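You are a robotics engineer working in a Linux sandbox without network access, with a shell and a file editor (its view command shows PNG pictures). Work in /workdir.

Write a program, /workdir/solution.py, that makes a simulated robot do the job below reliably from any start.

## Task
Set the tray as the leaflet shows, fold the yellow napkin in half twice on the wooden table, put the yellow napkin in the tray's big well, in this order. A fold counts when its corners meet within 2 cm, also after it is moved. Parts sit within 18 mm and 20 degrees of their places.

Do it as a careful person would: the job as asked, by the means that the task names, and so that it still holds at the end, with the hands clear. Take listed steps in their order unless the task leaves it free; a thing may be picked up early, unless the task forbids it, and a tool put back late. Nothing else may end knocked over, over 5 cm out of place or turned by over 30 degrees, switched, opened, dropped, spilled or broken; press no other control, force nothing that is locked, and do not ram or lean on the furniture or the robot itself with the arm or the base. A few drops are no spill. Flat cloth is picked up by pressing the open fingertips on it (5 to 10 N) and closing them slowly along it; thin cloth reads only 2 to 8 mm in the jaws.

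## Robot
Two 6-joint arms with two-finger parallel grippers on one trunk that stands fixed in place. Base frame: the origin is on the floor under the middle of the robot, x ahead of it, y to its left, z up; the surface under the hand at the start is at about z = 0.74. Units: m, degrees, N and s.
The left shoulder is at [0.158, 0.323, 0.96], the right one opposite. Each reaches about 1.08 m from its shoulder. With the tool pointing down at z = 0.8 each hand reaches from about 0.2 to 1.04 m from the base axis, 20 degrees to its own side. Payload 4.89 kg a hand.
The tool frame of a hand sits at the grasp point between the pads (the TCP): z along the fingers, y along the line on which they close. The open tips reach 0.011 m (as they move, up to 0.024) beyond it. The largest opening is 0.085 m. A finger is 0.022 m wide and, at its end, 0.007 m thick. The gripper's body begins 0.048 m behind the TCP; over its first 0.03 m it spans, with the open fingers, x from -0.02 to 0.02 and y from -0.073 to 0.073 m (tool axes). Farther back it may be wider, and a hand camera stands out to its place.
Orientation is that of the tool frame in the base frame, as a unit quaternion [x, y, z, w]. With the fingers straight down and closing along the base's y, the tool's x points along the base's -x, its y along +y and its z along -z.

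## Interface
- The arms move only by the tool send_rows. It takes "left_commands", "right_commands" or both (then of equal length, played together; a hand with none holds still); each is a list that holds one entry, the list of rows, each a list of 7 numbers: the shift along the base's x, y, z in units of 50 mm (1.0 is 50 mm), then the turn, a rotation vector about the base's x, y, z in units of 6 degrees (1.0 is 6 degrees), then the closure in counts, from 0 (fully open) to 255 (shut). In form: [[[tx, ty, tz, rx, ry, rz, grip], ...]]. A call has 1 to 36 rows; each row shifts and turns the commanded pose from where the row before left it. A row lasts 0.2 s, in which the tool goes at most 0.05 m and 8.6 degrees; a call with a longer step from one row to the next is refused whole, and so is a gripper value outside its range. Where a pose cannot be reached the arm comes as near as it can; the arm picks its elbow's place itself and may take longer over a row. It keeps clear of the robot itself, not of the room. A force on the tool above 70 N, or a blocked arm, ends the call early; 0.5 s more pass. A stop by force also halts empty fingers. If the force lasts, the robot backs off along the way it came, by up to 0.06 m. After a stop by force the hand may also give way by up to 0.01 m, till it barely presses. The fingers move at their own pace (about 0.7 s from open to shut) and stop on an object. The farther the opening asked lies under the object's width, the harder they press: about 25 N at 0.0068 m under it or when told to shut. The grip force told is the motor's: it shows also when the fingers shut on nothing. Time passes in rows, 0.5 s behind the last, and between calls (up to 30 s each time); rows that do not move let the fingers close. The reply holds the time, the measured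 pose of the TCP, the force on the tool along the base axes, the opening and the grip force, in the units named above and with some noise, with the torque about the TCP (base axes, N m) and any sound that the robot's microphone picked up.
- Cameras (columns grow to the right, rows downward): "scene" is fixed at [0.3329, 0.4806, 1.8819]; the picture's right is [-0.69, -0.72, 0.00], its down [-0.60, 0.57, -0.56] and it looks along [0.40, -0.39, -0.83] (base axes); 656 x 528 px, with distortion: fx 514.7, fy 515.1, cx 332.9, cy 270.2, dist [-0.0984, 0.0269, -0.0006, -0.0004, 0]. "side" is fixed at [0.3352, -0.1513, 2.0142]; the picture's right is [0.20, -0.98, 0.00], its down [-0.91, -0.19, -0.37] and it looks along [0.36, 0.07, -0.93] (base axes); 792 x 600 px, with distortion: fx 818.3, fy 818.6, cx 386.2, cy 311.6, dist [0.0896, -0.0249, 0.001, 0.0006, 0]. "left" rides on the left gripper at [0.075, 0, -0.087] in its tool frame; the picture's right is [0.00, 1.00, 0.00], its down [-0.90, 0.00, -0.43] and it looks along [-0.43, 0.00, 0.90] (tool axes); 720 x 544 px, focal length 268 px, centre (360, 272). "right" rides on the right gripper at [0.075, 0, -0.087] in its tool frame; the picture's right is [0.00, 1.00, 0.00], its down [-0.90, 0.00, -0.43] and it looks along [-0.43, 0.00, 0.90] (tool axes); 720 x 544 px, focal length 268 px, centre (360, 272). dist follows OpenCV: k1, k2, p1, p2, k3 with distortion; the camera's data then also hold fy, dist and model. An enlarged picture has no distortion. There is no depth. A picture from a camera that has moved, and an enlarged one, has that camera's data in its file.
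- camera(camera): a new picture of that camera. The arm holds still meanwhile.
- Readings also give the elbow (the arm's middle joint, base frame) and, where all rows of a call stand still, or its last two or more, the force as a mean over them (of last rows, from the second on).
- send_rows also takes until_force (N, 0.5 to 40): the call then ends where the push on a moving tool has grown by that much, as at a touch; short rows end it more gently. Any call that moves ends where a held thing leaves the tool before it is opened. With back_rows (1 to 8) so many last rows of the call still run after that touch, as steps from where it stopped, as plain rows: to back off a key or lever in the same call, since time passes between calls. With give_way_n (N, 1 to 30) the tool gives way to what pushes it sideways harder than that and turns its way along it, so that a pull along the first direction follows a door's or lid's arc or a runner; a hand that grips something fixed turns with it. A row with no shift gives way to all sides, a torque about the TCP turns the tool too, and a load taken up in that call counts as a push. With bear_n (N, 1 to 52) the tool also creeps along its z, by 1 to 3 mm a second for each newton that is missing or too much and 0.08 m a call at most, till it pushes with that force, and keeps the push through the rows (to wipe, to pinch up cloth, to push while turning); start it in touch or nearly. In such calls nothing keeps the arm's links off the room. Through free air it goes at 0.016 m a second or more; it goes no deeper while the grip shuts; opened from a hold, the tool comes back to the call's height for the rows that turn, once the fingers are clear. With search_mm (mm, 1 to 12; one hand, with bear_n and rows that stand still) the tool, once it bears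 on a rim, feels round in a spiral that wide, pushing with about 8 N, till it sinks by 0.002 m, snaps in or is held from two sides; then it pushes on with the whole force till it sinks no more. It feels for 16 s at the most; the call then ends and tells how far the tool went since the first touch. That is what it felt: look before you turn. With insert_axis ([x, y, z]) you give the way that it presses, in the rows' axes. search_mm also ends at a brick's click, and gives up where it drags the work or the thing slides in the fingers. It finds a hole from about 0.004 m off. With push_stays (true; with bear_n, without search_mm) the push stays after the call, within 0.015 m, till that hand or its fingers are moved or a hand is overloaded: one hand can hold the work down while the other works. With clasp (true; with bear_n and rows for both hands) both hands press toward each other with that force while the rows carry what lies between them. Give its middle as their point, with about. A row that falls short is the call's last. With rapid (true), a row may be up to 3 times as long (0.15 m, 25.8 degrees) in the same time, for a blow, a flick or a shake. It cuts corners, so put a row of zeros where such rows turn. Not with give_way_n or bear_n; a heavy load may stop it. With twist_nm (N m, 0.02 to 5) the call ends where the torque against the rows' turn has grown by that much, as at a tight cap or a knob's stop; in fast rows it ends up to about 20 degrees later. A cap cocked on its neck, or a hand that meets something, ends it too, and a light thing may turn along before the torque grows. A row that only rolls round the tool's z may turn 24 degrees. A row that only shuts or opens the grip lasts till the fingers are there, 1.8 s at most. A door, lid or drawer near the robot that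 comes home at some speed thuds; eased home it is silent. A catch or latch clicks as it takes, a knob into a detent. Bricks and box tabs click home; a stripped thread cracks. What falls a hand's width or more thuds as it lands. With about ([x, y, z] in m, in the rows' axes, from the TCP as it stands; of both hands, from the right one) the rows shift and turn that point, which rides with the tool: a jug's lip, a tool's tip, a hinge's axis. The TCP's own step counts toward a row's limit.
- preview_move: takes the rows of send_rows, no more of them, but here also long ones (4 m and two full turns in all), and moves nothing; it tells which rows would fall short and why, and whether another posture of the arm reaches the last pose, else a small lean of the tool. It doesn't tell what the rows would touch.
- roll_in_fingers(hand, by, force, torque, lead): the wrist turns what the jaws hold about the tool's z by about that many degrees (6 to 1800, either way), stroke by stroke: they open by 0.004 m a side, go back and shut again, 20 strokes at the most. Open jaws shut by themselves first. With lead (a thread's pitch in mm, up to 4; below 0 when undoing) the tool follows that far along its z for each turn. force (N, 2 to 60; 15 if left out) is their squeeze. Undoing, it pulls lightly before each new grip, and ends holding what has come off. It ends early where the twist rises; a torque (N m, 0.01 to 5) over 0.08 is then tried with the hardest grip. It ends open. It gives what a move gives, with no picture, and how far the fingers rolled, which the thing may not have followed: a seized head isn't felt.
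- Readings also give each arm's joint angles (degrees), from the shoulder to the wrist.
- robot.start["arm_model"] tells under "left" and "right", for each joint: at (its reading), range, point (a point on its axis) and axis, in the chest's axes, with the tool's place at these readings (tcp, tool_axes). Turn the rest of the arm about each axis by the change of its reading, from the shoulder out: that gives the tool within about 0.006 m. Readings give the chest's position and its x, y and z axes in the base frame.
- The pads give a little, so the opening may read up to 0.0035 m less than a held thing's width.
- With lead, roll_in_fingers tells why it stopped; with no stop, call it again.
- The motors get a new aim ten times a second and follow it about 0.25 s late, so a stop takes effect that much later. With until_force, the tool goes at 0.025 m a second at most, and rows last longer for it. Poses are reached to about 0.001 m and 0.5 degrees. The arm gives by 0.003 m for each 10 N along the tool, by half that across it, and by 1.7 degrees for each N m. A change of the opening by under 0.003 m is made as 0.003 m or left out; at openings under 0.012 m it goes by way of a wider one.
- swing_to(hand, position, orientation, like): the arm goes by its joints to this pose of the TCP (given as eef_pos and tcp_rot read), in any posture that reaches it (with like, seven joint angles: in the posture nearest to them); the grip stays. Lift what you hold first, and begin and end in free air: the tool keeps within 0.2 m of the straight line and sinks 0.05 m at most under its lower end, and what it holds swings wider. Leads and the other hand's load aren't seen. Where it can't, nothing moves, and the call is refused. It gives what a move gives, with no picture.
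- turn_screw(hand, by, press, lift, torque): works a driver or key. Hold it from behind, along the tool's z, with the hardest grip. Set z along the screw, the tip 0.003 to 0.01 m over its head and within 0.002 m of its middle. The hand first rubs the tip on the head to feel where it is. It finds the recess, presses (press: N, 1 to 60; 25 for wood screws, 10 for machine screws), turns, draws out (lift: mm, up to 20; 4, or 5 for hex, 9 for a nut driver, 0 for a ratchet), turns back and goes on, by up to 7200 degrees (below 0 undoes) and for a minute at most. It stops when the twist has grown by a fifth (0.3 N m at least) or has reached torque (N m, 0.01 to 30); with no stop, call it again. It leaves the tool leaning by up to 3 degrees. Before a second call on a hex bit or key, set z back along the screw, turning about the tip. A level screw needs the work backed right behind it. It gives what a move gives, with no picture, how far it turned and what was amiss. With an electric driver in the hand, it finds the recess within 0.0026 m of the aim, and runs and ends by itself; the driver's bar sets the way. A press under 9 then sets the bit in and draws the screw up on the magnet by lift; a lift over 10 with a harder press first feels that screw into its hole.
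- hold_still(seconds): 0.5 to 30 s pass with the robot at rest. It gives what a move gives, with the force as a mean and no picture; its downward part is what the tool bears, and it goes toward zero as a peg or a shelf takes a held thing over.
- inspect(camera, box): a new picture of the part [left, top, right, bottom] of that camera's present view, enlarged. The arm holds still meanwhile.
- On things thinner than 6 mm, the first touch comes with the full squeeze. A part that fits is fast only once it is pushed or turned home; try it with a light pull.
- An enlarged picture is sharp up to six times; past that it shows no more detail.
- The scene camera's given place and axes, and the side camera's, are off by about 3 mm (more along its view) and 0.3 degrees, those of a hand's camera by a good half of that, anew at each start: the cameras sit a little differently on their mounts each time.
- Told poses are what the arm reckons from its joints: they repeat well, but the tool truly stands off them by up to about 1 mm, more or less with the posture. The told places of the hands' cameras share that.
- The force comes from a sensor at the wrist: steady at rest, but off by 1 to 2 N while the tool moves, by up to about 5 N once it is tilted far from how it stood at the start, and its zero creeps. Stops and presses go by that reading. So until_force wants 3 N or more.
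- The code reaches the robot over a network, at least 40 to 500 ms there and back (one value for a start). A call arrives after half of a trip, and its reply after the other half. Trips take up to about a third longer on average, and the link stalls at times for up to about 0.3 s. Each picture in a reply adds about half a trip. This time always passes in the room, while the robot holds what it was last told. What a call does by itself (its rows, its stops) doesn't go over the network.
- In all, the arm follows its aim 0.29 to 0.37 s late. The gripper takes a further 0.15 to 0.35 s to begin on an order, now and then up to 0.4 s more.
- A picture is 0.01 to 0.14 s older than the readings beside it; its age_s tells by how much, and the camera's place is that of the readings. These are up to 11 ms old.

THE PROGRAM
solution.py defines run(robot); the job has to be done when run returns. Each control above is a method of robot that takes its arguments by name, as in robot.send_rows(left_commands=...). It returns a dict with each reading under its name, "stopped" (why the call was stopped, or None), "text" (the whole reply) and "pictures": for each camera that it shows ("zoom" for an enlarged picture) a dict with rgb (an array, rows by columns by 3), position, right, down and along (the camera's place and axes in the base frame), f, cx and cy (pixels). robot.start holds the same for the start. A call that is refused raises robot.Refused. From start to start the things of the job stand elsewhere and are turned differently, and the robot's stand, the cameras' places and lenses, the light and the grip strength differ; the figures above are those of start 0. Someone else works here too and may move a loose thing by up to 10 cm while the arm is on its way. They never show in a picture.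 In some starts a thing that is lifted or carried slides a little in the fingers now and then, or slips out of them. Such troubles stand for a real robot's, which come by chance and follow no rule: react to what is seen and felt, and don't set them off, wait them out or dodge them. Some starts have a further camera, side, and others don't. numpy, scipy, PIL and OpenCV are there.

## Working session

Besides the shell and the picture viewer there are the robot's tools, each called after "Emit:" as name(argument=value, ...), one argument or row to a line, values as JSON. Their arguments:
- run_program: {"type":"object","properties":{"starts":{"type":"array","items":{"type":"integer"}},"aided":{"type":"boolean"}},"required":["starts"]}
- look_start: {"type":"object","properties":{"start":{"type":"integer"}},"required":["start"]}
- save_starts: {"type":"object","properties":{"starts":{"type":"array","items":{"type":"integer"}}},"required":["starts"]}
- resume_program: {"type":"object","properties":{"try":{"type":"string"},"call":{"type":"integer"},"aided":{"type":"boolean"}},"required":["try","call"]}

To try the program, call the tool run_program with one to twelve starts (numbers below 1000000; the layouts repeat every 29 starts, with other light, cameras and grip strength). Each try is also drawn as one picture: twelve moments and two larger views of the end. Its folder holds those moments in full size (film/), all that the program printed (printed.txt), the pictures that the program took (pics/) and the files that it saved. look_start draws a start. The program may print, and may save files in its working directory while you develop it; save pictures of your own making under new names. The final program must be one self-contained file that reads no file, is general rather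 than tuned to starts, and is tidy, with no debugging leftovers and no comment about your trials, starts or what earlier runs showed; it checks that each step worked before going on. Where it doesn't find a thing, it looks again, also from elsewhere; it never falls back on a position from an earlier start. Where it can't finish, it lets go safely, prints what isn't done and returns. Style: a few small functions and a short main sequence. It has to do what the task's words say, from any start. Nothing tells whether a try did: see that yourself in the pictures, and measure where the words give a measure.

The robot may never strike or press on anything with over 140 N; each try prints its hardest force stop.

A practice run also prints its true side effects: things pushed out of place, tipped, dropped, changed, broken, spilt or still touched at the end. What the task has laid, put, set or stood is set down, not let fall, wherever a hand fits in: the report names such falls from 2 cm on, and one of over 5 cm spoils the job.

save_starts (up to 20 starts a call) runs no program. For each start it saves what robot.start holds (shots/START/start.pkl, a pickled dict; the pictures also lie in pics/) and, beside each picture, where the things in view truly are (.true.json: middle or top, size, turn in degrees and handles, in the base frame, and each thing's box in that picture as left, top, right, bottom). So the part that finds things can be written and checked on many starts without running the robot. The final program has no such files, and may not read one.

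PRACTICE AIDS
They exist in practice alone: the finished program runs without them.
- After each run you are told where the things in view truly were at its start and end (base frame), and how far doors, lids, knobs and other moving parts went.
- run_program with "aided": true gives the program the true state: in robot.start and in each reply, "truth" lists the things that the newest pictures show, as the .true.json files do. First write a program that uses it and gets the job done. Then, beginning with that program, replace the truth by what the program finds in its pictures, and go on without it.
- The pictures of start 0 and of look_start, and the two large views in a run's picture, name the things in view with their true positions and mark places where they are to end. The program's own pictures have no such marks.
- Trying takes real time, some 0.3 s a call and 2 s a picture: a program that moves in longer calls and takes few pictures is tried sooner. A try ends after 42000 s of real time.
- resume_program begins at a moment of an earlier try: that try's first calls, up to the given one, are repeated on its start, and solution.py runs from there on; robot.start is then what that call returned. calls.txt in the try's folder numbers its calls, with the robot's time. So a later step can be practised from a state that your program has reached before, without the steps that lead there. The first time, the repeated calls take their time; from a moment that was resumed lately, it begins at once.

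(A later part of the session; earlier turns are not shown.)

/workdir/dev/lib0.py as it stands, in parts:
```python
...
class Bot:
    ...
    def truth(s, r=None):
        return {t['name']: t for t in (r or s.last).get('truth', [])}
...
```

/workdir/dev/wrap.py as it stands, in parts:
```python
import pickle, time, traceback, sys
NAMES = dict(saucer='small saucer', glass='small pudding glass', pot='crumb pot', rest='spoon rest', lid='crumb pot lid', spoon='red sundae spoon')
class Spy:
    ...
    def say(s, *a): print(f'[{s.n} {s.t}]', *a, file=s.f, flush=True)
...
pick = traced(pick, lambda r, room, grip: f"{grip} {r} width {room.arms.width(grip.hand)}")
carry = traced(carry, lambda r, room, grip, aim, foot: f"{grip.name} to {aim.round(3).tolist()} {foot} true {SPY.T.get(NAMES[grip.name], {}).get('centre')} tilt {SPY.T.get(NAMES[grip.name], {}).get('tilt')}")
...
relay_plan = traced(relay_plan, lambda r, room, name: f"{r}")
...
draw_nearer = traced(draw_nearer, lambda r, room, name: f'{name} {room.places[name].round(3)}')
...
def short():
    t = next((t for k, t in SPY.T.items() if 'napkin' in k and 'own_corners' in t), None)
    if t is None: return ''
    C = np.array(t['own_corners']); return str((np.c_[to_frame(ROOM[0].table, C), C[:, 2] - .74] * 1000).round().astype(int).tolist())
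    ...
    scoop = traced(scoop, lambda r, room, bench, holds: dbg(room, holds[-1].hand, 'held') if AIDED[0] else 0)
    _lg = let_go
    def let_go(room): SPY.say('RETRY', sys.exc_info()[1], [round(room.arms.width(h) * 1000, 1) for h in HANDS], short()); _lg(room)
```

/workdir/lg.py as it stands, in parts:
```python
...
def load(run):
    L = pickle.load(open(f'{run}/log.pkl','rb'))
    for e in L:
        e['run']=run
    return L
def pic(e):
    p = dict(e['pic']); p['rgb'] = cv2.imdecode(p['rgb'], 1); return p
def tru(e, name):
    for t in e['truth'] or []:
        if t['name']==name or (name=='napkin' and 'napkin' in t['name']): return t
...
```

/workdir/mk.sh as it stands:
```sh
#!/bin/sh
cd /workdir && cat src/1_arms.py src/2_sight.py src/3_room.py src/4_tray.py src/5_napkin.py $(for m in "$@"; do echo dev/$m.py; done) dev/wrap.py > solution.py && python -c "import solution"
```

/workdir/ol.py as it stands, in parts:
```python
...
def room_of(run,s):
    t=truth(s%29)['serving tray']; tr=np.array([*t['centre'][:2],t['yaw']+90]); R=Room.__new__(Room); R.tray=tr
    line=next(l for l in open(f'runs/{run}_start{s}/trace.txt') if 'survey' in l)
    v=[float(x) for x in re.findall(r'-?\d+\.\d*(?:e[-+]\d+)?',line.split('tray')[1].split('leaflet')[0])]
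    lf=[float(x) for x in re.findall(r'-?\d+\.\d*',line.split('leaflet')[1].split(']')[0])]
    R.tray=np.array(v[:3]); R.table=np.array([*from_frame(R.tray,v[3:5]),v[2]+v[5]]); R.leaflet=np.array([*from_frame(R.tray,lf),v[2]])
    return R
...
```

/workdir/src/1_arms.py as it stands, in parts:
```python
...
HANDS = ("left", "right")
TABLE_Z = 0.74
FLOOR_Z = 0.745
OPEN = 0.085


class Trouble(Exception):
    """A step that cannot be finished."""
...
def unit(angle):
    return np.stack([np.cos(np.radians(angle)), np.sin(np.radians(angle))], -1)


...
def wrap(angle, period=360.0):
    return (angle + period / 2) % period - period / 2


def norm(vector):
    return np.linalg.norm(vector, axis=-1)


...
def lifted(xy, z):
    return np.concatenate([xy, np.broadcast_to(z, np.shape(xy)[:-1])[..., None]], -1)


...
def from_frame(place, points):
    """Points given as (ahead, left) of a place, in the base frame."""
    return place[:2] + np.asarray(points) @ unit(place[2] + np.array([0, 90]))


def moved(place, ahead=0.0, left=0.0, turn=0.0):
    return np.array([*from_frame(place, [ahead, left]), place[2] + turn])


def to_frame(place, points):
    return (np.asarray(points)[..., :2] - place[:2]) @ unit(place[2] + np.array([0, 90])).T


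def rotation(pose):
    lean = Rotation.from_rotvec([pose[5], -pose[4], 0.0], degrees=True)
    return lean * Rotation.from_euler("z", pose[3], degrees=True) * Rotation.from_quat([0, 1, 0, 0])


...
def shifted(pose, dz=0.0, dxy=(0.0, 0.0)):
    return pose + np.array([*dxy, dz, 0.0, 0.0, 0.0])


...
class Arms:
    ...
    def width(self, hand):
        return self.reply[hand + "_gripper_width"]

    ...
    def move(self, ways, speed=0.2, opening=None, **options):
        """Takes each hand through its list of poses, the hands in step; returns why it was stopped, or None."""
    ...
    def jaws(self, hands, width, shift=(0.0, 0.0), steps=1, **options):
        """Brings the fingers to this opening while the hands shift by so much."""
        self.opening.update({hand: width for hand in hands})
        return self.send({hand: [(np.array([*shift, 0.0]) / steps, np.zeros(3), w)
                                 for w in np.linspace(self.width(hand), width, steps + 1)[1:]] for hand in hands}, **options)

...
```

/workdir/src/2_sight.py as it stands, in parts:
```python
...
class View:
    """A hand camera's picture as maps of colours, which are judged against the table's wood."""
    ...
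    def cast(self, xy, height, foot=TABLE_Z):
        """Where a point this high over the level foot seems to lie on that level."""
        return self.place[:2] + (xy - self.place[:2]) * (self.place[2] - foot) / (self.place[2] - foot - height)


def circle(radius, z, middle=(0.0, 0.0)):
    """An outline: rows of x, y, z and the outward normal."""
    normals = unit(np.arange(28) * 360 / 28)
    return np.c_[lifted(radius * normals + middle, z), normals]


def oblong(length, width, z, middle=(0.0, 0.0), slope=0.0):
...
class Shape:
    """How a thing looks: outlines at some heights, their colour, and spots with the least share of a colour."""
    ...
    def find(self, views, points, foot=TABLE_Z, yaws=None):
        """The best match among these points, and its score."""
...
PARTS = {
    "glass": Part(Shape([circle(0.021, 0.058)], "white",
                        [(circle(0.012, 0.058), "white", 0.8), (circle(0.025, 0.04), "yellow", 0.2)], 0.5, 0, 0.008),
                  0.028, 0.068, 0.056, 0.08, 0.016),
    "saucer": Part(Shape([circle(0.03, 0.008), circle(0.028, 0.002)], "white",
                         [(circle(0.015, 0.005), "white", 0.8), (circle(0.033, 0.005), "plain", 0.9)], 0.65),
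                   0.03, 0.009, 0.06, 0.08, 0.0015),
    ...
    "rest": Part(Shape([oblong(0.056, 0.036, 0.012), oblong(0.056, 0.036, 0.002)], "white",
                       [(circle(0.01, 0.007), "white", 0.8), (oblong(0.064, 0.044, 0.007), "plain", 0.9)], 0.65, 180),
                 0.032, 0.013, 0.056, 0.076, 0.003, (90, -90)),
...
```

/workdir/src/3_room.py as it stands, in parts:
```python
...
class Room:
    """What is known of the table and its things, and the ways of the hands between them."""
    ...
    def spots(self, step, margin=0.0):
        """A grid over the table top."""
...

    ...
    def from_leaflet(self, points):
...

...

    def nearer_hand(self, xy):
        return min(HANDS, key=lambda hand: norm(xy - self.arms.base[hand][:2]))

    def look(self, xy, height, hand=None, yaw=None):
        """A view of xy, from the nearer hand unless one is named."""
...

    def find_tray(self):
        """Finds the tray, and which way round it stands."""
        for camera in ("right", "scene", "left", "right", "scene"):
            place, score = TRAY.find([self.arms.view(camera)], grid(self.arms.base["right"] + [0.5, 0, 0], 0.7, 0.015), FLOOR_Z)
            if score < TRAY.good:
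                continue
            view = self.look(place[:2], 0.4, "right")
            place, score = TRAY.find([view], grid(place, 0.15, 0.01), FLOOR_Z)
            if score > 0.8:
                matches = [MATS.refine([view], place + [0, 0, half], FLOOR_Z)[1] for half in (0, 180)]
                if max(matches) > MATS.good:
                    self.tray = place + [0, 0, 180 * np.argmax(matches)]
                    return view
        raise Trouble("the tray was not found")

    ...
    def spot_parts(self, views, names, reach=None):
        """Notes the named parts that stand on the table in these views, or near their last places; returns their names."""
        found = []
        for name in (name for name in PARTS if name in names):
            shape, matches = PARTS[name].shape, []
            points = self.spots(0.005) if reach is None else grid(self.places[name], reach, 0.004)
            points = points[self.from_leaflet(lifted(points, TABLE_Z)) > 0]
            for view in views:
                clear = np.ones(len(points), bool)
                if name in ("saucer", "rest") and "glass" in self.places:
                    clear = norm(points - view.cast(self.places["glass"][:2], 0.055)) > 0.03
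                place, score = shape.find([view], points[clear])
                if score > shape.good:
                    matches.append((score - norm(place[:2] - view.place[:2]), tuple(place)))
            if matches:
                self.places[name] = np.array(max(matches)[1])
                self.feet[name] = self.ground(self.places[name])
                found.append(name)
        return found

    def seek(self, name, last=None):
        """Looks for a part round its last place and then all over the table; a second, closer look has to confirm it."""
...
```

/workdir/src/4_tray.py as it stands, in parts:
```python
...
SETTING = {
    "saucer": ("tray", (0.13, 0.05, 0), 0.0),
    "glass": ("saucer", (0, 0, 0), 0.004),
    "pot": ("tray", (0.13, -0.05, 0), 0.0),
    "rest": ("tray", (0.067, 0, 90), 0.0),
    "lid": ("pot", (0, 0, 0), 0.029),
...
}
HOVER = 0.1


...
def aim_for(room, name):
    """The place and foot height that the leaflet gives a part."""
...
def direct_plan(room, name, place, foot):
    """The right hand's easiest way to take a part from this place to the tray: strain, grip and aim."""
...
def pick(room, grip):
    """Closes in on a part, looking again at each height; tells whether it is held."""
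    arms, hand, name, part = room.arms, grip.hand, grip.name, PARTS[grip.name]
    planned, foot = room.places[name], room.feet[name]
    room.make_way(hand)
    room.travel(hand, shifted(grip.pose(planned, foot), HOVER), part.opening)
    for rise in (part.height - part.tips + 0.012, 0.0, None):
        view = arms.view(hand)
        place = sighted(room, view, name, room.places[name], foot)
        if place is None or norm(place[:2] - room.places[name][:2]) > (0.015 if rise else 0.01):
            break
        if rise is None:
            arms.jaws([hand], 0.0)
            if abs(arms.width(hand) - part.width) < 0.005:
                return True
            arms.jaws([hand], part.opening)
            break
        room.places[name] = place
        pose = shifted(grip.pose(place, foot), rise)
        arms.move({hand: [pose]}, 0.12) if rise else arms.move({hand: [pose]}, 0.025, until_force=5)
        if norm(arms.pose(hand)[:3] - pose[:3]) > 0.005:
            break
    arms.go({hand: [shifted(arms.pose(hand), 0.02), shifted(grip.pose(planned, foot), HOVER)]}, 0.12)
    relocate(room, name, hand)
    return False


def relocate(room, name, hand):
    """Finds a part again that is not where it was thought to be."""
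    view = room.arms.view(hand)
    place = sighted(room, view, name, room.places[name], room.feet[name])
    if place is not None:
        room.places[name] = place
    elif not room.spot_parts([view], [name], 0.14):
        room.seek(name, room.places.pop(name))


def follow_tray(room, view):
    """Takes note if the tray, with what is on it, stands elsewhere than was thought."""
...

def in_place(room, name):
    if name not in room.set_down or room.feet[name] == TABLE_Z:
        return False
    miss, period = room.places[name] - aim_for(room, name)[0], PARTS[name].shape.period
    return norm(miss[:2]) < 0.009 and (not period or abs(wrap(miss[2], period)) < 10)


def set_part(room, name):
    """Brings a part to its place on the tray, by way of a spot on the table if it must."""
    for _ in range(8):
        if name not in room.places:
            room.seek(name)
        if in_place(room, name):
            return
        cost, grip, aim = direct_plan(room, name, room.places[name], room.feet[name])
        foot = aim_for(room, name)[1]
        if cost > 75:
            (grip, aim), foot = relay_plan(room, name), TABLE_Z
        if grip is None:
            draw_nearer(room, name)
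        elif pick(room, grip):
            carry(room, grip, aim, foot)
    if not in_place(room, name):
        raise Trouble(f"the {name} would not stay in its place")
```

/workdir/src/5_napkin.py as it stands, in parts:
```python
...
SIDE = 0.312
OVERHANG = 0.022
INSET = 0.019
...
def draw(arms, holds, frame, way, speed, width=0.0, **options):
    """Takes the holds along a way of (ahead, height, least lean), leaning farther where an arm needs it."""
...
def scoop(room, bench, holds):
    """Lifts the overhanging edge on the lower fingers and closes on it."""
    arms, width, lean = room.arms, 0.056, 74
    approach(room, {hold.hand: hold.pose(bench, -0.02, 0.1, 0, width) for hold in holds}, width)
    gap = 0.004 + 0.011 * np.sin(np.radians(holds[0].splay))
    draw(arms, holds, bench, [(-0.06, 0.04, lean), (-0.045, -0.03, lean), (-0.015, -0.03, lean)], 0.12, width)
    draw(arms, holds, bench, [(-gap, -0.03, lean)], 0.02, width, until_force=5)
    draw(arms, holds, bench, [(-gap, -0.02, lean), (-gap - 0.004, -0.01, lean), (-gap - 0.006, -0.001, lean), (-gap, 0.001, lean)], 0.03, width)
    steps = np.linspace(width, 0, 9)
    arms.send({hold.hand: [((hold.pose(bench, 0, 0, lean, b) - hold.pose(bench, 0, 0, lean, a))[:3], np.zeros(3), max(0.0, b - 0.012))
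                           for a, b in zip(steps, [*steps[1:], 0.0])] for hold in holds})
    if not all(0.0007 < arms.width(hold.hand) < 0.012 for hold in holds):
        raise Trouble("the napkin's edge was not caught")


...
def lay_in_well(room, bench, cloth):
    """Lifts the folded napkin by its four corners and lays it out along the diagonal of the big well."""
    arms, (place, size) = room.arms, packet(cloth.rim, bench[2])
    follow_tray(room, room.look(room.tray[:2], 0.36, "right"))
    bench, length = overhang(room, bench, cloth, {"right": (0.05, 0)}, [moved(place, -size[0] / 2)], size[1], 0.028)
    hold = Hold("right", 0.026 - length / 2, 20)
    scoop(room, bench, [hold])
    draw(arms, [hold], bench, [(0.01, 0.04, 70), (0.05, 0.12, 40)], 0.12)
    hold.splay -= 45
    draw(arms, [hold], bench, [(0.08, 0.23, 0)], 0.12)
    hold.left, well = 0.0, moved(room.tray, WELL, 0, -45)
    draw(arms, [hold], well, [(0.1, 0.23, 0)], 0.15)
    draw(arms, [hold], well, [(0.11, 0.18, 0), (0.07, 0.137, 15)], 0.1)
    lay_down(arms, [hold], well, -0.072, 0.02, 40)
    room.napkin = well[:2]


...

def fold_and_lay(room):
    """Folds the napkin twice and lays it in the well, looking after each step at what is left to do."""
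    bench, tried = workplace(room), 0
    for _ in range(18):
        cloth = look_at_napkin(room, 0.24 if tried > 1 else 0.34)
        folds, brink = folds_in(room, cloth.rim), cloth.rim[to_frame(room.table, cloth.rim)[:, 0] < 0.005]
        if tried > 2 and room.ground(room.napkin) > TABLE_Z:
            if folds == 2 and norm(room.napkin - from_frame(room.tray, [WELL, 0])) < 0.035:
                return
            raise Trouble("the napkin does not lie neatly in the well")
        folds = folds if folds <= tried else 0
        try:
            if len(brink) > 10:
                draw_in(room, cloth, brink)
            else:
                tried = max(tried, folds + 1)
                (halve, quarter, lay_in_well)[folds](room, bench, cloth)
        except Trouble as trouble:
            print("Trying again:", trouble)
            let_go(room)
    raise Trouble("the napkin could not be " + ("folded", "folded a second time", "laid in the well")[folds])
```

```bash
cd /workdir; cat dev/m5.py; echo ------; cat dev/m6.py; echo -----; cat nt.sh; cat so2.py; cat cm.py; cat ol.py; ls runs | tail -30
```

```text
def run(robot):
    room = Room(robot); arms = room.arms; known(room)
    bench = np.array([.6026, .0028, -.163]); L, R = holds = [Hold('left', .132, 0), Hold('right', -.128, 0)]
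    edge = np.array([*from_frame(room.table, [.0585, .0975]), 0.])
    def both(wl, wr, speed, width):
        arms.go({'left': [L.pose(edge, *p, width) for p in wl], 'right': [R.pose(edge, *p, width) for p in wr]}, speed, width)
    a = .024
    both([(a + .04, .047, 55), (a, .02, 55), (a, .012, 55)], [(a + .04, .047, 15), (a, .02, 15), (a, .012, 15)], .1, 0.)
    for h in HANDS: dbg(room, h, 'down')
    draw(arms, [L], edge, [(a, .012, 55)] * 3, .1, .018); arms.jaws(['right'], .02)
    for h in HANDS: dbg(room, h, 'open')
    draw(arms, [L], edge, [(a - .015, .012, 55)], .05, .018); arms.jaws(['right'], .04)
    for h in HANDS: dbg(room, h, 'half')
    draw(arms, [L], edge, [(a - .035, .014, 55)], .05, .018); arms.jaws(['right'], .065)
    for h in HANDS: dbg(room, h, 'out')
    arms.go({h: [shifted(arms.pose(h), .06)] for h in HANDS}, .1)
    dbg(room, 'left', 'up')
------

def run(robot):
    room = Room(robot); arms = room.arms
    room.table, room.tray, room.leaflet = np.array([0.601,-0.045,-0.2]), np.array([0.823,-0.368,0.]), np.array([0.995,0.03,0.])
    b = np.array([0.59921105, -0.0059431, 0.18306321]); bench = moved(b, 0, to_frame(b, moved(room.table, 0, .04))[1])
    holds = [Hold(hand, side * (SIDE / 2 - INSET), 0) for hand, side in SIDES.items()]
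    width, lean, gap = 0.056, 74, 0.004
    approach(room, {hold.hand: hold.pose(bench, -0.02, 0.1, 0, width) for hold in holds}, width)
    draw(arms, holds, bench, [(-0.06, 0.04, lean), (-0.045, -0.032, lean), (-0.012, -0.032, lean)], 0.12, width)
    draw(arms, holds, bench, [(-.002, -0.032, lean)], 0.02, width, until_force=5)
    for p in [(-.002, -0.022), (-.004, -0.012), (-.004, 0.001)]:
        draw(arms, holds, bench, [(*p, lean)], 0.03, width)
        dbg(room, 'left', str(p))
    steps = np.linspace(width, 0, 9)
    arms.send({hold.hand: [((hold.pose(bench, 0, 0, lean, b) - hold.pose(bench, 0, 0, lean, a))[:3], np.zeros(3), max(0.0, b - 0.012))
                           for a, b in zip(steps, [*steps[1:], 0.0])] for hold in holds})
    dbg(room, 'left', 'shut')
    draw(arms, holds, bench, [(0.01, 0.04, 70), (0.04, 0.1, 50)], 0.15)
    for h in HANDS: dbg(room, h, 'up')
-----
#!/bin/sh
# napkin trace: run, first line, last line
sed -n '/workplace/,$p' runs/$1/trace.txt | grep -v '\] scoop\|\] corners\|\] slide' | sed 's/look_at_napkin/look/; s/near_edge/edge/; s/, /,/g; s/ top .*//; s/^\[\([0-9]*\) [0-9.]*\]/\1/' | cut -c1-170 | sed -n "${2:-1},${3:-30}p"
import sys
exec(open('src/1_arms.py').read())
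from lg import *
from tr import truth
import geo
ims=[]; res=.0024
for a in sys.argv[2:]:
    s,ns=a.split(':'); s=int(s); L={e['n']:e for e in load(f'runs/{sys.argv[1]}_start{s}')}
    t=truth(s%29)['serving tray']; tr=np.array([*t['centre'][:2],t['yaw']+90]); T=np.array([*from_frame(tr,[-.223,.325]),tr[2]])
    for n in ns.split(','):
        e=L[int(n)]
        p=pic(e); G=np.stack(np.meshgrid(np.arange(.47,-.06,-res),np.arange(.5,-.24,-res),indexing='ij'),-1)
        uv=geo.project({k:np.array(v) if isinstance(v,list) else v for k,v in p.items()},lifted(from_frame(T,G),.743)).astype(np.float32); im=cv2.remap(p['rgb'],uv[...,0],uv[...,1],cv2.INTER_LINEAR); t=tru(e,'napkin')
        if t and 'own_corners' in t:
            for k,c in enumerate(t['own_corners']):
                u,v=to_frame(T,c); xy=(int((.5-v)/res),int((.47-u)/res)); cv2.circle(im,xy,3,(255,0,0),1); cv2.putText(im,str(k),(xy[0]+5,xy[1]),0,.45,(255,0,0),1)
        ims.append(label(im,f"{s}:{n}"))
sheet(ims,'pics/a.png',4,1)
"""picture + cloth map: python cm.py RUN map S:n,n"""
from ol import *
ims=[]
for a in sys.argv[3:]:
    s,ns=a.split(':'); L={e['n']:e for e in load(f'runs/{sys.argv[1]}_start{s}')}
    for n in ns.split(','):
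        p=pic(L[int(n)]); v=View(p); m=np.stack([v.maps[k] for k in (sys.argv[2].split(',')*3)[:3]],-1)
        ims+= [label(p['rgb'][:420,60:660].copy(),f'{s}:{n}'),(m[:420,60:660]*255).astype(np.uint8)]
sheet(ims,'pics/a.png',4,.6)
"""outline overlay: python ol.py RUN S:n,n ..."""
import sys
for f in ('1_arms','2_sight','3_room','4_tray','5_napkin'): exec(open(f'src/{f}.py').read())
from lg import *
from tr import truth
import re
def room_of(run,s):
    t=truth(s%29)['serving tray']; tr=np.array([*t['centre'][:2],t['yaw']+90]); R=Room.__new__(Room); R.tray=tr
    line=next(l for l in open(f'runs/{run}_start{s}/trace.txt') if 'survey' in l)
    v=[float(x) for x in re.findall(r'-?\d+\.\d*(?:e[-+]\d+)?',line.split('tray')[1].split('leaflet')[0])]
    lf=[float(x) for x in re.findall(r'-?\d+\.\d*',line.split('leaflet')[1].split(']')[0])]
    R.tray=np.array(v[:3]); R.table=np.array([*from_frame(R.tray,v[3:5]),v[2]+v[5]]); R.leaflet=np.array([*from_frame(R.tray,lf),v[2]])
    return R
if __name__=='__main__':
  ims=[]
  for a in sys.argv[2:]:
    s,ns=a.split(':'); s=int(s); L={e['n']:e for e in load(f'runs/{sys.argv[1]}_start{s}')}; R=room_of(sys.argv[1],s)
    for n in ns.split(','):
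        e=L[int(n)]; p=pic(e); v=View(p); rim=outline(R,v); im=p['rgb'].copy()
        if rim is not None:
            xy=proj(p,lifted(rim,.743)); 
            for q in xy[::3]: cv2.circle(im,(int(q[0]),int(q[1])),1,(255,0,0),-1)
        ims.append(label(im[:400,110:610],f'{s}:{n}'))
  sheet(ims,'pics/a.png',3,1)
020_start13
021_start13
022_start13
023_start13
024_start13
025_start13
026_start0
026_start1
026_start11
026_start12
026_start16
026_start18
026_start2
026_start3
026_start4
026_start5
026_start6
026_start9
027_start0
027_start1
027_start12
027_start18
027_start3
027_start4
027_start6
027_start9
028_start9
029_start9
030_start9
031_start9
```

```bash
cd /workdir; ./nt.sh 027_start3; ./nt.sh 027_start6; cat runs/027_start0/trace.txt | cut -c1-220 | head -40
```

```text
112 workplace [-4,270,0]
114 look 0 [111,4,-17] [200,223] 0.79 C [[172,50,1],[209,-24,12],[143,-93,1],[38,110,1]] 03:146 12:96 01:84 32:228 02:146 13:218
122 look 0 [247,163,27] [293,275] 0.73 C [[234,81,0],[184,-18,1],[86,188,1],[316,332,5]] 03:264 12:229 01:110 32:272 02:183 13:374
132 look 0 [242,92,28] [306,308] 0.76 C [[253,10,1],[191,-113,1],[31,159,1],[314,291,2]] 03:287 12:316 01:138 32:312 02:267 13:422
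142 edge [24,272,-1] 317 [[170,131,1],[21,114,1],[26,432,1],[329,347,2]]
152 held [[170,153,1],[-30,117,8],[-31,422,7],[281,391,2]] [1.6,1.6]
157 edge [17,268,-1] 311 [[16,116,1],[142,119,81],[139,424,79],[17,423,1]]
164 look 1 [90,263,0] [156,318] 0.95 C [[15,115,1],[16,114,5],[17,423,2],[17,423,1]] 03:308 12:309 01:4 32:1 02:308 13:309
174 edge [24,247,3] 154 [[331,197,1],[332,199,5],[29,170,1],[30,169,1]]
184 held [[286,210,1],[284,213,5],[-23,187,5],[-22,186,3]] [2.0,2.3]
189 edge [5,282,-5] 147 [[3,210,5],[9,215,1],[148,187,72],[147,186,72]]
196 look 2 [82,274,-3] [164,166] 0.94 C [[2,209,3],[9,215,1],[8,198,2],[6,196,1]] 03:14 12:17 01:9 32:2 02:13 13:19
204 look 2 [140,274,-3] [162,167] 0.94 C [[60,208,3],[66,214,1],[66,197,2],[64,194,1]] 03:14 12:18 01:9 32:3 02:13 13:20
212 edge [24,274,-1] 174 [[27,200,3],[33,206,1],[33,188,2],[32,186,1]]
220 held [[-25,200,5],[-12,204,1],[-20,187,3],[-21,185,3]] [85.1,3.2]
230 look 2 [158,-327,5] [166,173] 0.94 C [[84,-247,9],[75,-271,6],[76,-258,8],[72,-256,6]] 03:14 12:13 01:25 32:5 02:13 13:15
230 real 2865
195 workplace [-1,20,0]
198 look 0 [133,-27,-24] [207,215] 0.75 C [[203,13,1],[229,-49,18],[158,-166,1],[55,71,1]] 03:159 12:138 01:69 32:259 02:185 13:213
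209 look 0 [261,138,39] [291,268] 0.69 C [[244,39,6],[253,-29,16],[67,157,1],[336,274,2]] 03:252 12:263 01:69 32:293 02:213 13:314
219 look 0 [231,40,17] [310,306] 0.81 C [[248,-36,7],[191,-119,2],[39,141,1],[341,219,1]] 03:271 12:301 01:101 32:311 02:274 13:370
229 edge [28,21,2] 306 [[183,-74,1],[69,-124,1],[25,173,1],[334,140,1]]
238 RETRY the napkin's edge was not caught
243 look 0 [125,3,-6] [271,310] 0.88 C [[158,-85,4],[-16,-127,-70],[-19,176,-31],[272,141,1]] 03:253 12:306 01:193 32:295 02:317 13:400
257 look 0 [148,1,-9] [309,314] 0.88 C [[189,-85,8],[-17,-132,-6],[22,180,1],[322,129,1]] 03:252 12:315 01:212 32:305 02:313 13:428
271 look 0 [158,-1,-5] [308,311] 0.81 C [[189,-84,8],[0,-85,1],[14,153,1],[323,129,1]] 03:252 12:239 01:189 32:310 02:294 13:388
279 look 0 [264,104,20] [311,305] 0.80 C [[186,-88,1],[75,200,1],[343,301,2],[396,98,1]] 03:281 12:287 01:309 32:209 02:420 13:336
289 edge [26,23,1] 308 [[28,-132,1],[26,176,1],[321,197,1],[332,-56,1]]
299 held [[-18,-133,5],[-25,170,7],[279,183,6],[287,-90,1]] [1.6,7.2]
304 edge [16,32,-1] 310 [[147,-129,74],[143,170,78],[19,186,1],[11,-123,3]]
311 look 1 [89,25,2] [164,322] 0.94 C [[21,-122,2],[20,183,2],[11,186,1],[11,-124,3]] 03:10 12:10 01:305 32:310 02:308 13:307
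319 look 1 [116,20,-13] [162,320] 0.95 C [[17,-111,3],[85,188,2],[72,190,1],[7,-110,3]] 03:10 12:13 01:307 32:307 02:306 13:309
329 edge [25,26,0] 169 [[332,-49,3],[25,-45,2],[26,-58,1],[333,-59,3]]
339 held [[279,-43,3],[-25,-46,7],[-22,-65,6],[282,-53,3]] [2.4,1.9]
344 edge [22,36,-1] 151 [[26,-30,1],[147,-45,75],[148,-64,75],[16,-40,1]]
351 look 2 [92,35,0] [164,172] 0.93 C [[23,-34,1],[25,-32,5],[19,-50,2],[14,-44,1]] 03:13 12:19 01:5 32:8 02:17 13:17
360 edge [30,18,1] 162 [[38,-48,1],[40,-48,5],[36,-65,2],[30,-59,1]]
368 held [[-8,-46,0],[-14,-44,4],[-18,-62,5],[-23,-57,5]] [85.2,3.2]
378 look 2 [157,-326,0] [177,166] 0.92 C [[97,-253,7],[92,-260,9],[74,-250,6],[77,-242,6]] 03:23 12:21 01:9 32:9 02:23 13:24
378 real 3575
[9 16.2] survey tray [ 0.824 -0.42   0.   ] table [-0.224  0.321] -0.3 leaflet [0.12  0.432] glass err 2.1 saucer err 1.1 pot err 0.7 rest err 0.5/1 lid err 2.0 spoon err 1.2/0
[12 30.2] sighted saucer err 1.4 foot 0.74 tilt 0 shift 1.7 score 0.78 foot 0.740
[14 32.4] sighted saucer err 3.1 foot 0.74 tilt 0 shift 2.5 score 0.60 foot 0.740
[16 34.5] sighted saucer err 4.2 foot 0.74 tilt 0 shift 1.5 score 0.53 foot 0.740
[17 37.4] pick Grip(name='saucer', hand='right', turn=30, pitch=10, roll=0) True width 0.0588
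[19 41.8] STOP stopped in row 9 (right hand): the held thing left the tool; the commanded pose is now the measured one
[21 43.9] sighted saucer none shift 0.0 score 0.01 foot 0.740
[45 98.9] TROUBLE the saucer was not found
[45 98.9] real 355
```

```bash
cd /workdir; python - <<'E'
import re
p='src/5_napkin.py'; s=open(p).read()
s=s.replace("OVERHANG = 0.022","OVERHANG = 0.018")
old=s[s.index("    gap = 0.004 + 0.011"):s.index("    steps = np.linspace(width, 0, 9)")]
new='''    gap = 0.002 + 0.011 * np.sin(np.radians(holds[0].splay))
    draw(arms, holds, bench, [(-0.06, 0.04, lean), (-0.045, -0.032, lean), (-0.015, -0.032, lean)], 0.12, width)
    draw(arms, holds, bench, [(-gap, -0.032, lean)], 0.02, width, until_force=5)
    draw(arms, holds, bench, [(-gap, -0.022, lean), (-gap - 0.002, -0.012, lean), (-gap - 0.002, 0.001, lean)], 0.03, width)
'''
s=s.replace(old,new)
s=s.replace("[moved(place, -size[0] / 2)], size[1], 0.028)","[moved(place, -size[0] / 2)], size[1], 0.024)")
open(p,'w').write(s)
E
python cm.py 027 white,yellow,plain 0:21,23; cat lg.py tr.py
```

```text
import pickle, cv2, numpy as np, glob
def load(run):
    L = pickle.load(open(f'{run}/log.pkl','rb'))
    for e in L:
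        e['run']=run
    return L
def pic(e):
    p = dict(e['pic']); p['rgb'] = cv2.imdecode(p['rgb'], 1); return p
def tru(e, name):
    for t in e['truth'] or []:
        if t['name']==name or (name=='napkin' and 'napkin' in t['name']): return t
def sheet(ims, path, cols=4, scale=1.0):
    ims=[cv2.resize(i,None,fx=scale,fy=scale,interpolation=cv2.INTER_AREA) for i in ims]
    h=max(i.shape[0] for i in ims); w=max(i.shape[1] for i in ims); rows=-(-len(ims)//cols)
    S=np.zeros((rows*h,cols*w,3),np.uint8)
    for k,i in enumerate(ims): S[k//cols*h:k//cols*h+i.shape[0],k%cols*w:k%cols*w+i.shape[1]]=i
    cv2.imwrite(path,S[...,::-1])
def label(im,t):
    im=np.ascontiguousarray(im); cv2.putText(im,t,(4,18),0,.6,(255,0,255),2); return im
def proj(p,P):
    d=np.array(P)-p['position']; z=d@p['along']; return np.stack([p['f']*(d@p['right'])/z+p['cx'],p['f']*(d@p['down'])/z+p['cy']],-1)
import json,glob,pickle
def truth(s):
    T={}
    for f in sorted(glob.glob(f'shots/{s}/pics/*.true.json')):
        for t in json.load(open(f))['things']:
            T.setdefault(t['name'],t)
    return T
if __name__=='__main__':
  for s in range(20):
    T=truth(s); S=pickle.load(open(f'shots/{s}/start.pkl','rb'))
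    print('==',s,list(S['pictures']),S['left_eef_pos'],S['right_eef_pos'],S['chest position'],S['pictures']['scene']['position'],S['pictures'].get('side',{}).get('position'))
    print('  table',T['wooden table'], 'tray',T['serving tray']['centre'],T['serving tray']['yaw'],T['serving tray']['size'])
    print('  ',[(n.split()[-1],t['centre'][:2],t['yaw']) for n,t in T.items() if 'tilt' in t and 'tray' not in n])
    n=T['yellow napkin']; print('  ',n['centre'],n['own_corners'],n['lies_open'],n['top_z'])
```

View /workdir/pics/a.png

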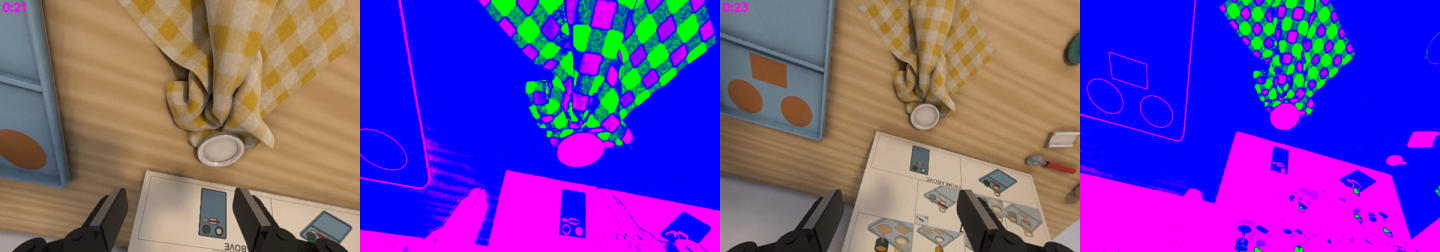

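```bash
cd /workdir; cat > ev4.py <<'E'
from ol import *
import glob
from multiprocessing import Pool
new={'saucer':Shape(PARTS['saucer'].shape.outlines,'white',[(circle(0.015,0.005),'white',0.8),(circle(0.024,0.007),'white',0.85),(circle(0.033,0.005),'plain',0.6)],.65),
     'rest':Shape(PARTS['rest'].shape.outlines,'white',[(circle(0.01,0.007),'white',0.8),(oblong(0.046,0.026,0.009),'white',0.85),(oblong(0.064,0.044,0.007),'plain',0.6)],.65,180)}
N=dict(saucer='small saucer',rest='spoon rest',glass='small pudding glass')
def job(d):
    run,s=d.split('/')[1].split('_start'); s=int(s); out=[]
    try: R=room_of(run,s)
    except Exception as e: return [d+' skip']
    L=[e for e in load(d) if ('survey' in e['tag'] and 'find_tray' not in e['tag']) or (d.endswith('027_start0') and e['n'] in (21,23))]
    T=truth(s%29)
    pts=R.spots(.005); pts=pts[R.from_leaflet(lifted(pts,TABLE_Z))>0]
    for name in new:
        res={'old':[[],[]],'new':[[],[]]}
        for e in L:
            v=View(pic(e)); t=tru(e,N[name]) or T[N[name]]; c=np.array(t['centre'][:2]); g=np.array((tru(e,N['glass']) or T[N['glass']])['centre'][:2])
            P=pts[norm(pts-v.cast(g,.055))>.03]
            for k,sh in (('old',PARTS[name].shape),('new',new[name])):
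                res[k][0].append(sh.find([v],P[norm(P-c)<.02])[1]); res[k][1].append(sh.find([v],P[norm(P-c)>.05])[1])
        out.append(f"{d[5:]} {name} "+' | '.join(f"{k} true {np.round(r[0],2)} false {max(r[1]):.2f}" for k,r in res.items()))
    return out
if __name__=='__main__':
    with Pool(4) as p:
        for o in p.map(job,sorted(glob.glob('runs/026_*')+glob.glob('runs/027_*'))): print('\n'.join(o))
E
nproc; time python ev4.py
```

```text
2
026_start0 saucer old true [0.92 0.96] false 0.52 | new true [0.92 0.96] false 0.40
026_start0 rest old true [0.95 0.99] false 0.47 | new true [0.95 0.99] false 0.47
026_start1 saucer old true [1.   0.97] false 0.45 | new true [1.   0.97] false 0.36
026_start1 rest old true [0.97 1.  ] false 0.62 | new true [0.97 1.  ] false 0.62
026_start11 saucer old true [0.82 0.91] false 0.63 | new true [0.82 0.91] false 0.63
026_start11 rest old true [0.77 0.68] false 0.51 | new true [0.77 0.68] false 0.51
026_start12 saucer old true [0.96 0.97] false 0.50 | new true [0.96 0.97] false 0.41
026_start12 rest old true [0.99 0.97] false 0.61 | new true [0.99 0.97] false 0.61
026_start16 saucer old true [0.98 0.97] false 0.41 | new true [0.98 0.97] false 0.37
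026_start16 rest old true [0.83 0.97] false 0.50 | new true [0.83 0.97] false 0.50
026_start18 saucer old true [0.97 0.98] false 0.49 | new true [0.97 0.98] false 0.40
026_start18 rest old true [0.99 0.99] false 0.68 | new true [0.99 0.99] false 0.68
026_start2 saucer old true [0.92 0.89] false 0.44 | new true [0.92 0.89] false 0.45
026_start2 rest old true [0.98 1.  ] false 0.76 | new true [0.98 1.  ] false 0.76
026_start3 saucer old true [0.99 1.  ] false 0.47 | new true [0.99 1.  ] false 0.42
026_start3 rest old true [0.99 1.  ] false 0.61 | new true [0.99 1.  ] false 0.61
026_start4 saucer old true [1.   0.96] false 0.44 | new true [1.   0.96] false 0.38
026_start4 rest old true [0.84 0.94] false 0.49 | new true [0.84 0.94] false 0.49
026_start5 saucer old true [0.98 0.98] false 0.47 | new true [0.98 0.98] false 0.40
026_start5 rest old true [0.97 1.  ] false 0.47 | new true [0.97 1.  ] false 0.47
026_start6 saucer old true [0.88 0.97] false 0.44 | new true [0.88 0.97] false 0.40
026_start6 rest old true [1. 1.] false 0.47 | new true [1. 1.] false 0.47
026_start9 saucer old true [0.98 0.95] false 0.44 | new true [0.98 0.95] false 0.35
026_start9 rest old true [0.91 1.  ] false 0.49 | new true [0.91 1.  ] false 0.49
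027_start0 saucer old true [0.92 0.95 0.4  0.59] false 0.51 | new true [0.92 0.95 0.45 0.79] false 0.39
027_start0 rest old true [0.96 0.99 0.   0.83] false 0.47 | new true [0.96 0.99 0.   0.83] false 0.47
027_start1 saucer old true [1.   0.97] false 0.45 | new true [1.   0.97] false 0.36
027_start1 rest old true [0.96 1.  ] false 0.61 | new true [0.96 1.  ] false 0.61
027_start12 saucer old true [0.95 0.96] false 0.53 | new true [0.95 0.96] false 0.41
027_start12 rest old true [0.99 0.97] false 0.46 | new true [0.99 0.97] false 0.46
027_start18 saucer old true [0.99 0.99] false 0.49 | new true [0.99 0.99] false 0.40
027_start18 rest old true [0.97 0.99] false 0.69 | new true [0.97 0.99] false 0.69
027_start3 saucer old true [0.97 0.99] false 0.48 | new true [0.97 0.99] false 0.41
027_start3 rest old true [0.99 1.  ] false 0.63 | new true [0.99 1.  ] false 0.63
027_start4 saucer old true [1.   0.95] false 0.45 | new true [1.   0.95] false 0.38
027_start4 rest old true [0.85 0.95] false 0.50 | new true [0.85 0.95] false 0.50
027_start6 saucer old true [0.89 0.98] false 0.47 | new true [0.89 0.98] false 0.40
027_start6 rest old true [1. 1.] false 0.48 | new true [1. 1.] false 0.48
027_start9 saucer old true [0.97 0.95] false 0.45 | new true [0.97 0.95] false 0.35
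027_start9 rest old true [0.9 1. ] false 0.48 | new true [0.9 1. ] false 0.48
real	1m13.393s
user	2m22.529s
sys	0m1.302s
```

```bash
cd /workdir; grep -n "OVERHANG = \|gap = 0.002\|size\[1\], 0.024" src/5_napkin.py; python - <<'E'
def sub(p, old, new):
    s=open(p).read(); assert s.count(old)==1,(p,old,s.count(old)); open(p,'w').write(s.replace(old,new))
sub('src/2_sight.py','''[(circle(0.015, 0.005), "white", 0.8), (circle(0.033, 0.005), "plain", 0.9)], 0.65),''',
 '''[(circle(0.015, 0.005), "white", 0.8), (circle(0.024, 0.007), "white", 0.85),
                          (circle(0.033, 0.005), "plain", 0.6)], 0.65),''')
sub('src/2_sight.py','''[(circle(0.01, 0.007), "white", 0.8), (oblong(0.064, 0.044, 0.007), "plain", 0.9)], 0.65, 180),''',
 '''[(circle(0.01, 0.007), "white", 0.8), (oblong(0.046, 0.026, 0.009), "white", 0.85),
                        (oblong(0.064, 0.044, 0.007), "plain", 0.6)], 0.65, 180),''')
sub('src/3_room.py','''                clear = np.ones(len(points), bool)
                if name in ("saucer", "rest") and "glass" in self.places:
                    clear = norm(points - view.cast(self.places["glass"][:2], 0.055)) > 0.03
                place, score = shape.find([view], points[clear])
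''','''                clear = np.ones(len(points), bool)
                for other in LOOKALIKES.get(name, set()) & set(self.places):
                    clear &= norm(points - view.cast(self.places[other][:2], 0.8 * PARTS[other].height)) > 0.03
                place, score = shape.find([view], points[clear])
''')
open('src/2_sight.py','a').write('''LOOKALIKES = {"saucer": {"glass"}, "rest": {"glass", "saucer"}}\n''')
# relocate takes a view
sub('src/4_tray.py','''def relocate(room, name, hand):
    """Finds a part again that is not where it was thought to be."""
    view = room.arms.view(hand)
''','''def relocate(room, name, view):
    """Notes where a part truly is: by this view if it shows there, else by a search."""
''')
s=open('src/4_tray.py').read(); s=s.replace("relocate(room, name, hand)","relocate(room, name, arms.view(hand))"); open('src/4_tray.py','w').write(s)
sub('src/4_tray.py','''def in_place(room, name):''','''def in_place(room, name, tolerance=0.009):''')
sub('src/4_tray.py','''norm(miss[:2]) < 0.009 and (not period or abs(wrap(miss[2], period)) < 10)''','''norm(miss[:2]) < tolerance and (not period or abs(wrap(miss[2], period)) < 12)''')
s=open('src/4_tray.py').read()
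s=s[:s.index('def set_part(room, name):')]+'''def bring(room, name):
    """Takes a part to its place on the tray, or a step nearer to it if it cannot go there in one move."""
    cost, grip, aim = direct_plan(room, name, room.places[name], room.feet[name])
    foot = aim_for(room, name)[1]
    if cost > 75:
        (grip, aim), foot = relay_plan(room, name), TABLE_Z
    if grip is None:
        draw_nearer(room, name)
    elif pick(room, grip):
        carry(room, grip, aim, foot)


def set_part(room, name):
    """Goes on with a part till it is seen in its place."""
    for _ in range(8):
        if name not in room.places:
            room.seek(name)
        try:
            bring(room, name)
        except Trouble as trouble:
            print("Trying again:", trouble)
            room.let_go()
        if in_place(room, name):
            return
    raise Trouble(f"the {name} could not be brought to its place")


def set_tray(room):
    """Sets, in the leaflet's order, the parts that are not in their places, and looks the tray over."""
    for _ in range(3):
        if room.set_down:
            view = room.look(from_frame(room.tray, [0.08, 0]), 0.25, "right")
            follow_tray(room, view)
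            for name in ("glass", "lid", "spoon"):
                relocate(room, name, view)
        if all(in_place(room, name, 0.014) for name in SETTING):
            return
        for name in SETTING:
            if not in_place(room, name, 0.014):
                set_part(room, name)
    raise Trouble("the parts would not stay in their places")
'''
s=s.replace('''    if name not in room.set_down or room.feet[name] == TABLE_Z:''','''    if name not in room.set_down or name not in room.places or room.feet[name] == TABLE_Z:''')
open('src/4_tray.py','w').write(s)
# let_go moves into Room
s=open('src/5_napkin.py').read()
a,b=s.index('def let_go(room):'),s.index('def fold_and_lay(room):')
s=s[:a]+s[b:]; s=s.replace("            let_go(room)\n","            room.let_go()\n"); open('src/5_napkin.py','w').write(s)
sub('src/3_room.py','''    def nearer_hand(self, xy):''','''    def let_go(self):
        """Sets down on the table whatever the hands still hold, opens them and lifts them clear."""
        arms, ways = self.arms, {}
        holding = [hand for hand in HANDS if arms.opening[hand] == 0 and arms.width(hand) > 0.0007]
        for hand in holding:
            pose = arms.pose(hand)
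            if pose[2] > TABLE_Z + 0.05:
                pose = shifted(pose, 0, max(0.0, 0.1 - to_frame(self.table, pose)[0]) * unit(self.table[2]))
                ways[hand] = [pose, shifted(pose, TABLE_Z + 0.01 - pose[2])]
        if ways:
            arms.move(ways, 0.025, until_force=5)
        for hand in holding:
            arms.jaws([hand], min(OPEN, arms.width(hand) + 0.025))
        for hand in HANDS:
            pose = arms.pose(hand)
            if pose[2] < TABLE_Z + HOVER:
                back = pose + [*(-0.04 * rotation(pose).apply([0, 0, 1])), 0, 0, 0]
                arms.move({hand: [back, np.array([*back[:2], TABLE_Z + 0.15, back[3], 0, 0])]}, 0.1)

    def nearer_hand(self, xy):''')
sub('src/4_tray.py','HOVER = 0.1\n','')
sub('src/1_arms.py','OPEN = 0.085\n','OPEN = 0.085\nHOVER = 0.1\n')
open('src/6_main.py','w').write('''

# ---------------------------------------------------------------- the job

def run(robot):
    room = Room(robot)
    steps = [("find the things", Room.survey),
             ("set the tray", set_tray),
             ("fold the napkin twice and put it in the big well", fold_and_lay),
             ("see that the tray is still set", set_tray)]
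    for done, (_, step) in enumerate(steps):
        try:
            step(room)
        except (Trouble, robot.Refused) as trouble:
            room.let_go()
            print(f"Stopped, as {trouble}. Not done:", "; ".join(text for text, _ in steps[done:]))
            return
    print("The tray is set and the folded napkin lies in its big well.")
''')
s=open('dev/wrap.py').read()
s=s[:s.index("    _lg = let_go")]+'''    _lg = Room.let_go
    def _let_go(room): SPY.say('RETRY', sys.exc_info()[1], [round(room.arms.width(h) * 1000, 1) for h in HANDS], short()); _lg(room)
    Room.let_go = _let_go
'''
open('dev/wrap.py','w').write(s)
open('mk.sh','w').write('''#!/bin/sh
# ./mk.sh [dev files]: traced build;  ./mk.sh final: the plain program
cd /workdir
if [ "$1" = final ]; then cat src/*.py > solution.py; else cat src/*.py $(for m in "$@"; do echo dev/$m.py; done) dev/wrap.py > solution.py; fi
python -c "import solution"
''')
E
./mk.sh; ls src; sed -n '/def carry/,/^def in_place/p' src/4_tray.py | tail -15
```

```text
7:OVERHANG = 0.018
250:    gap = 0.002 + 0.011 * np.sin(np.radians(holds[0].splay))
318:    bench, length = overhang(room, bench, cloth, {"right": (0.05, 0)}, [moved(place, -size[0] / 2)], size[1], 0.024)
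1_arms.py
2_sight.py
3_room.py
4_tray.py
5_napkin.py
6_main.py
        if abs(arms.width(hand) - part.width) < 0.005:
            raise
    if abs(arms.width(hand) - part.width) < 0.005:
        seat(arms, hand, pose, foot > FLOOR_Z)
        room.places[name], room.feet[name] = aim, foot
        room.set_down.add(name)
        arms.jaws([hand], min(part.opening, part.width + 0.016))
        arms.go({hand: [shifted(arms.pose(hand), 0.04), shifted(pose, HOVER)]}, 0.15)
    else:
        room.places[name][:2], room.feet[name] = arms.pose(hand)[:2], room.ground(arms.pose(hand))
        arms.go({hand: [shifted(arms.pose(hand), max(0.0, start[2] + HOVER - arms.pose(hand)[2]))]}, 0.12, part.opening)
    relocate(room, name, arms.view(hand))


def in_place(room, name, tolerance=0.009):
```

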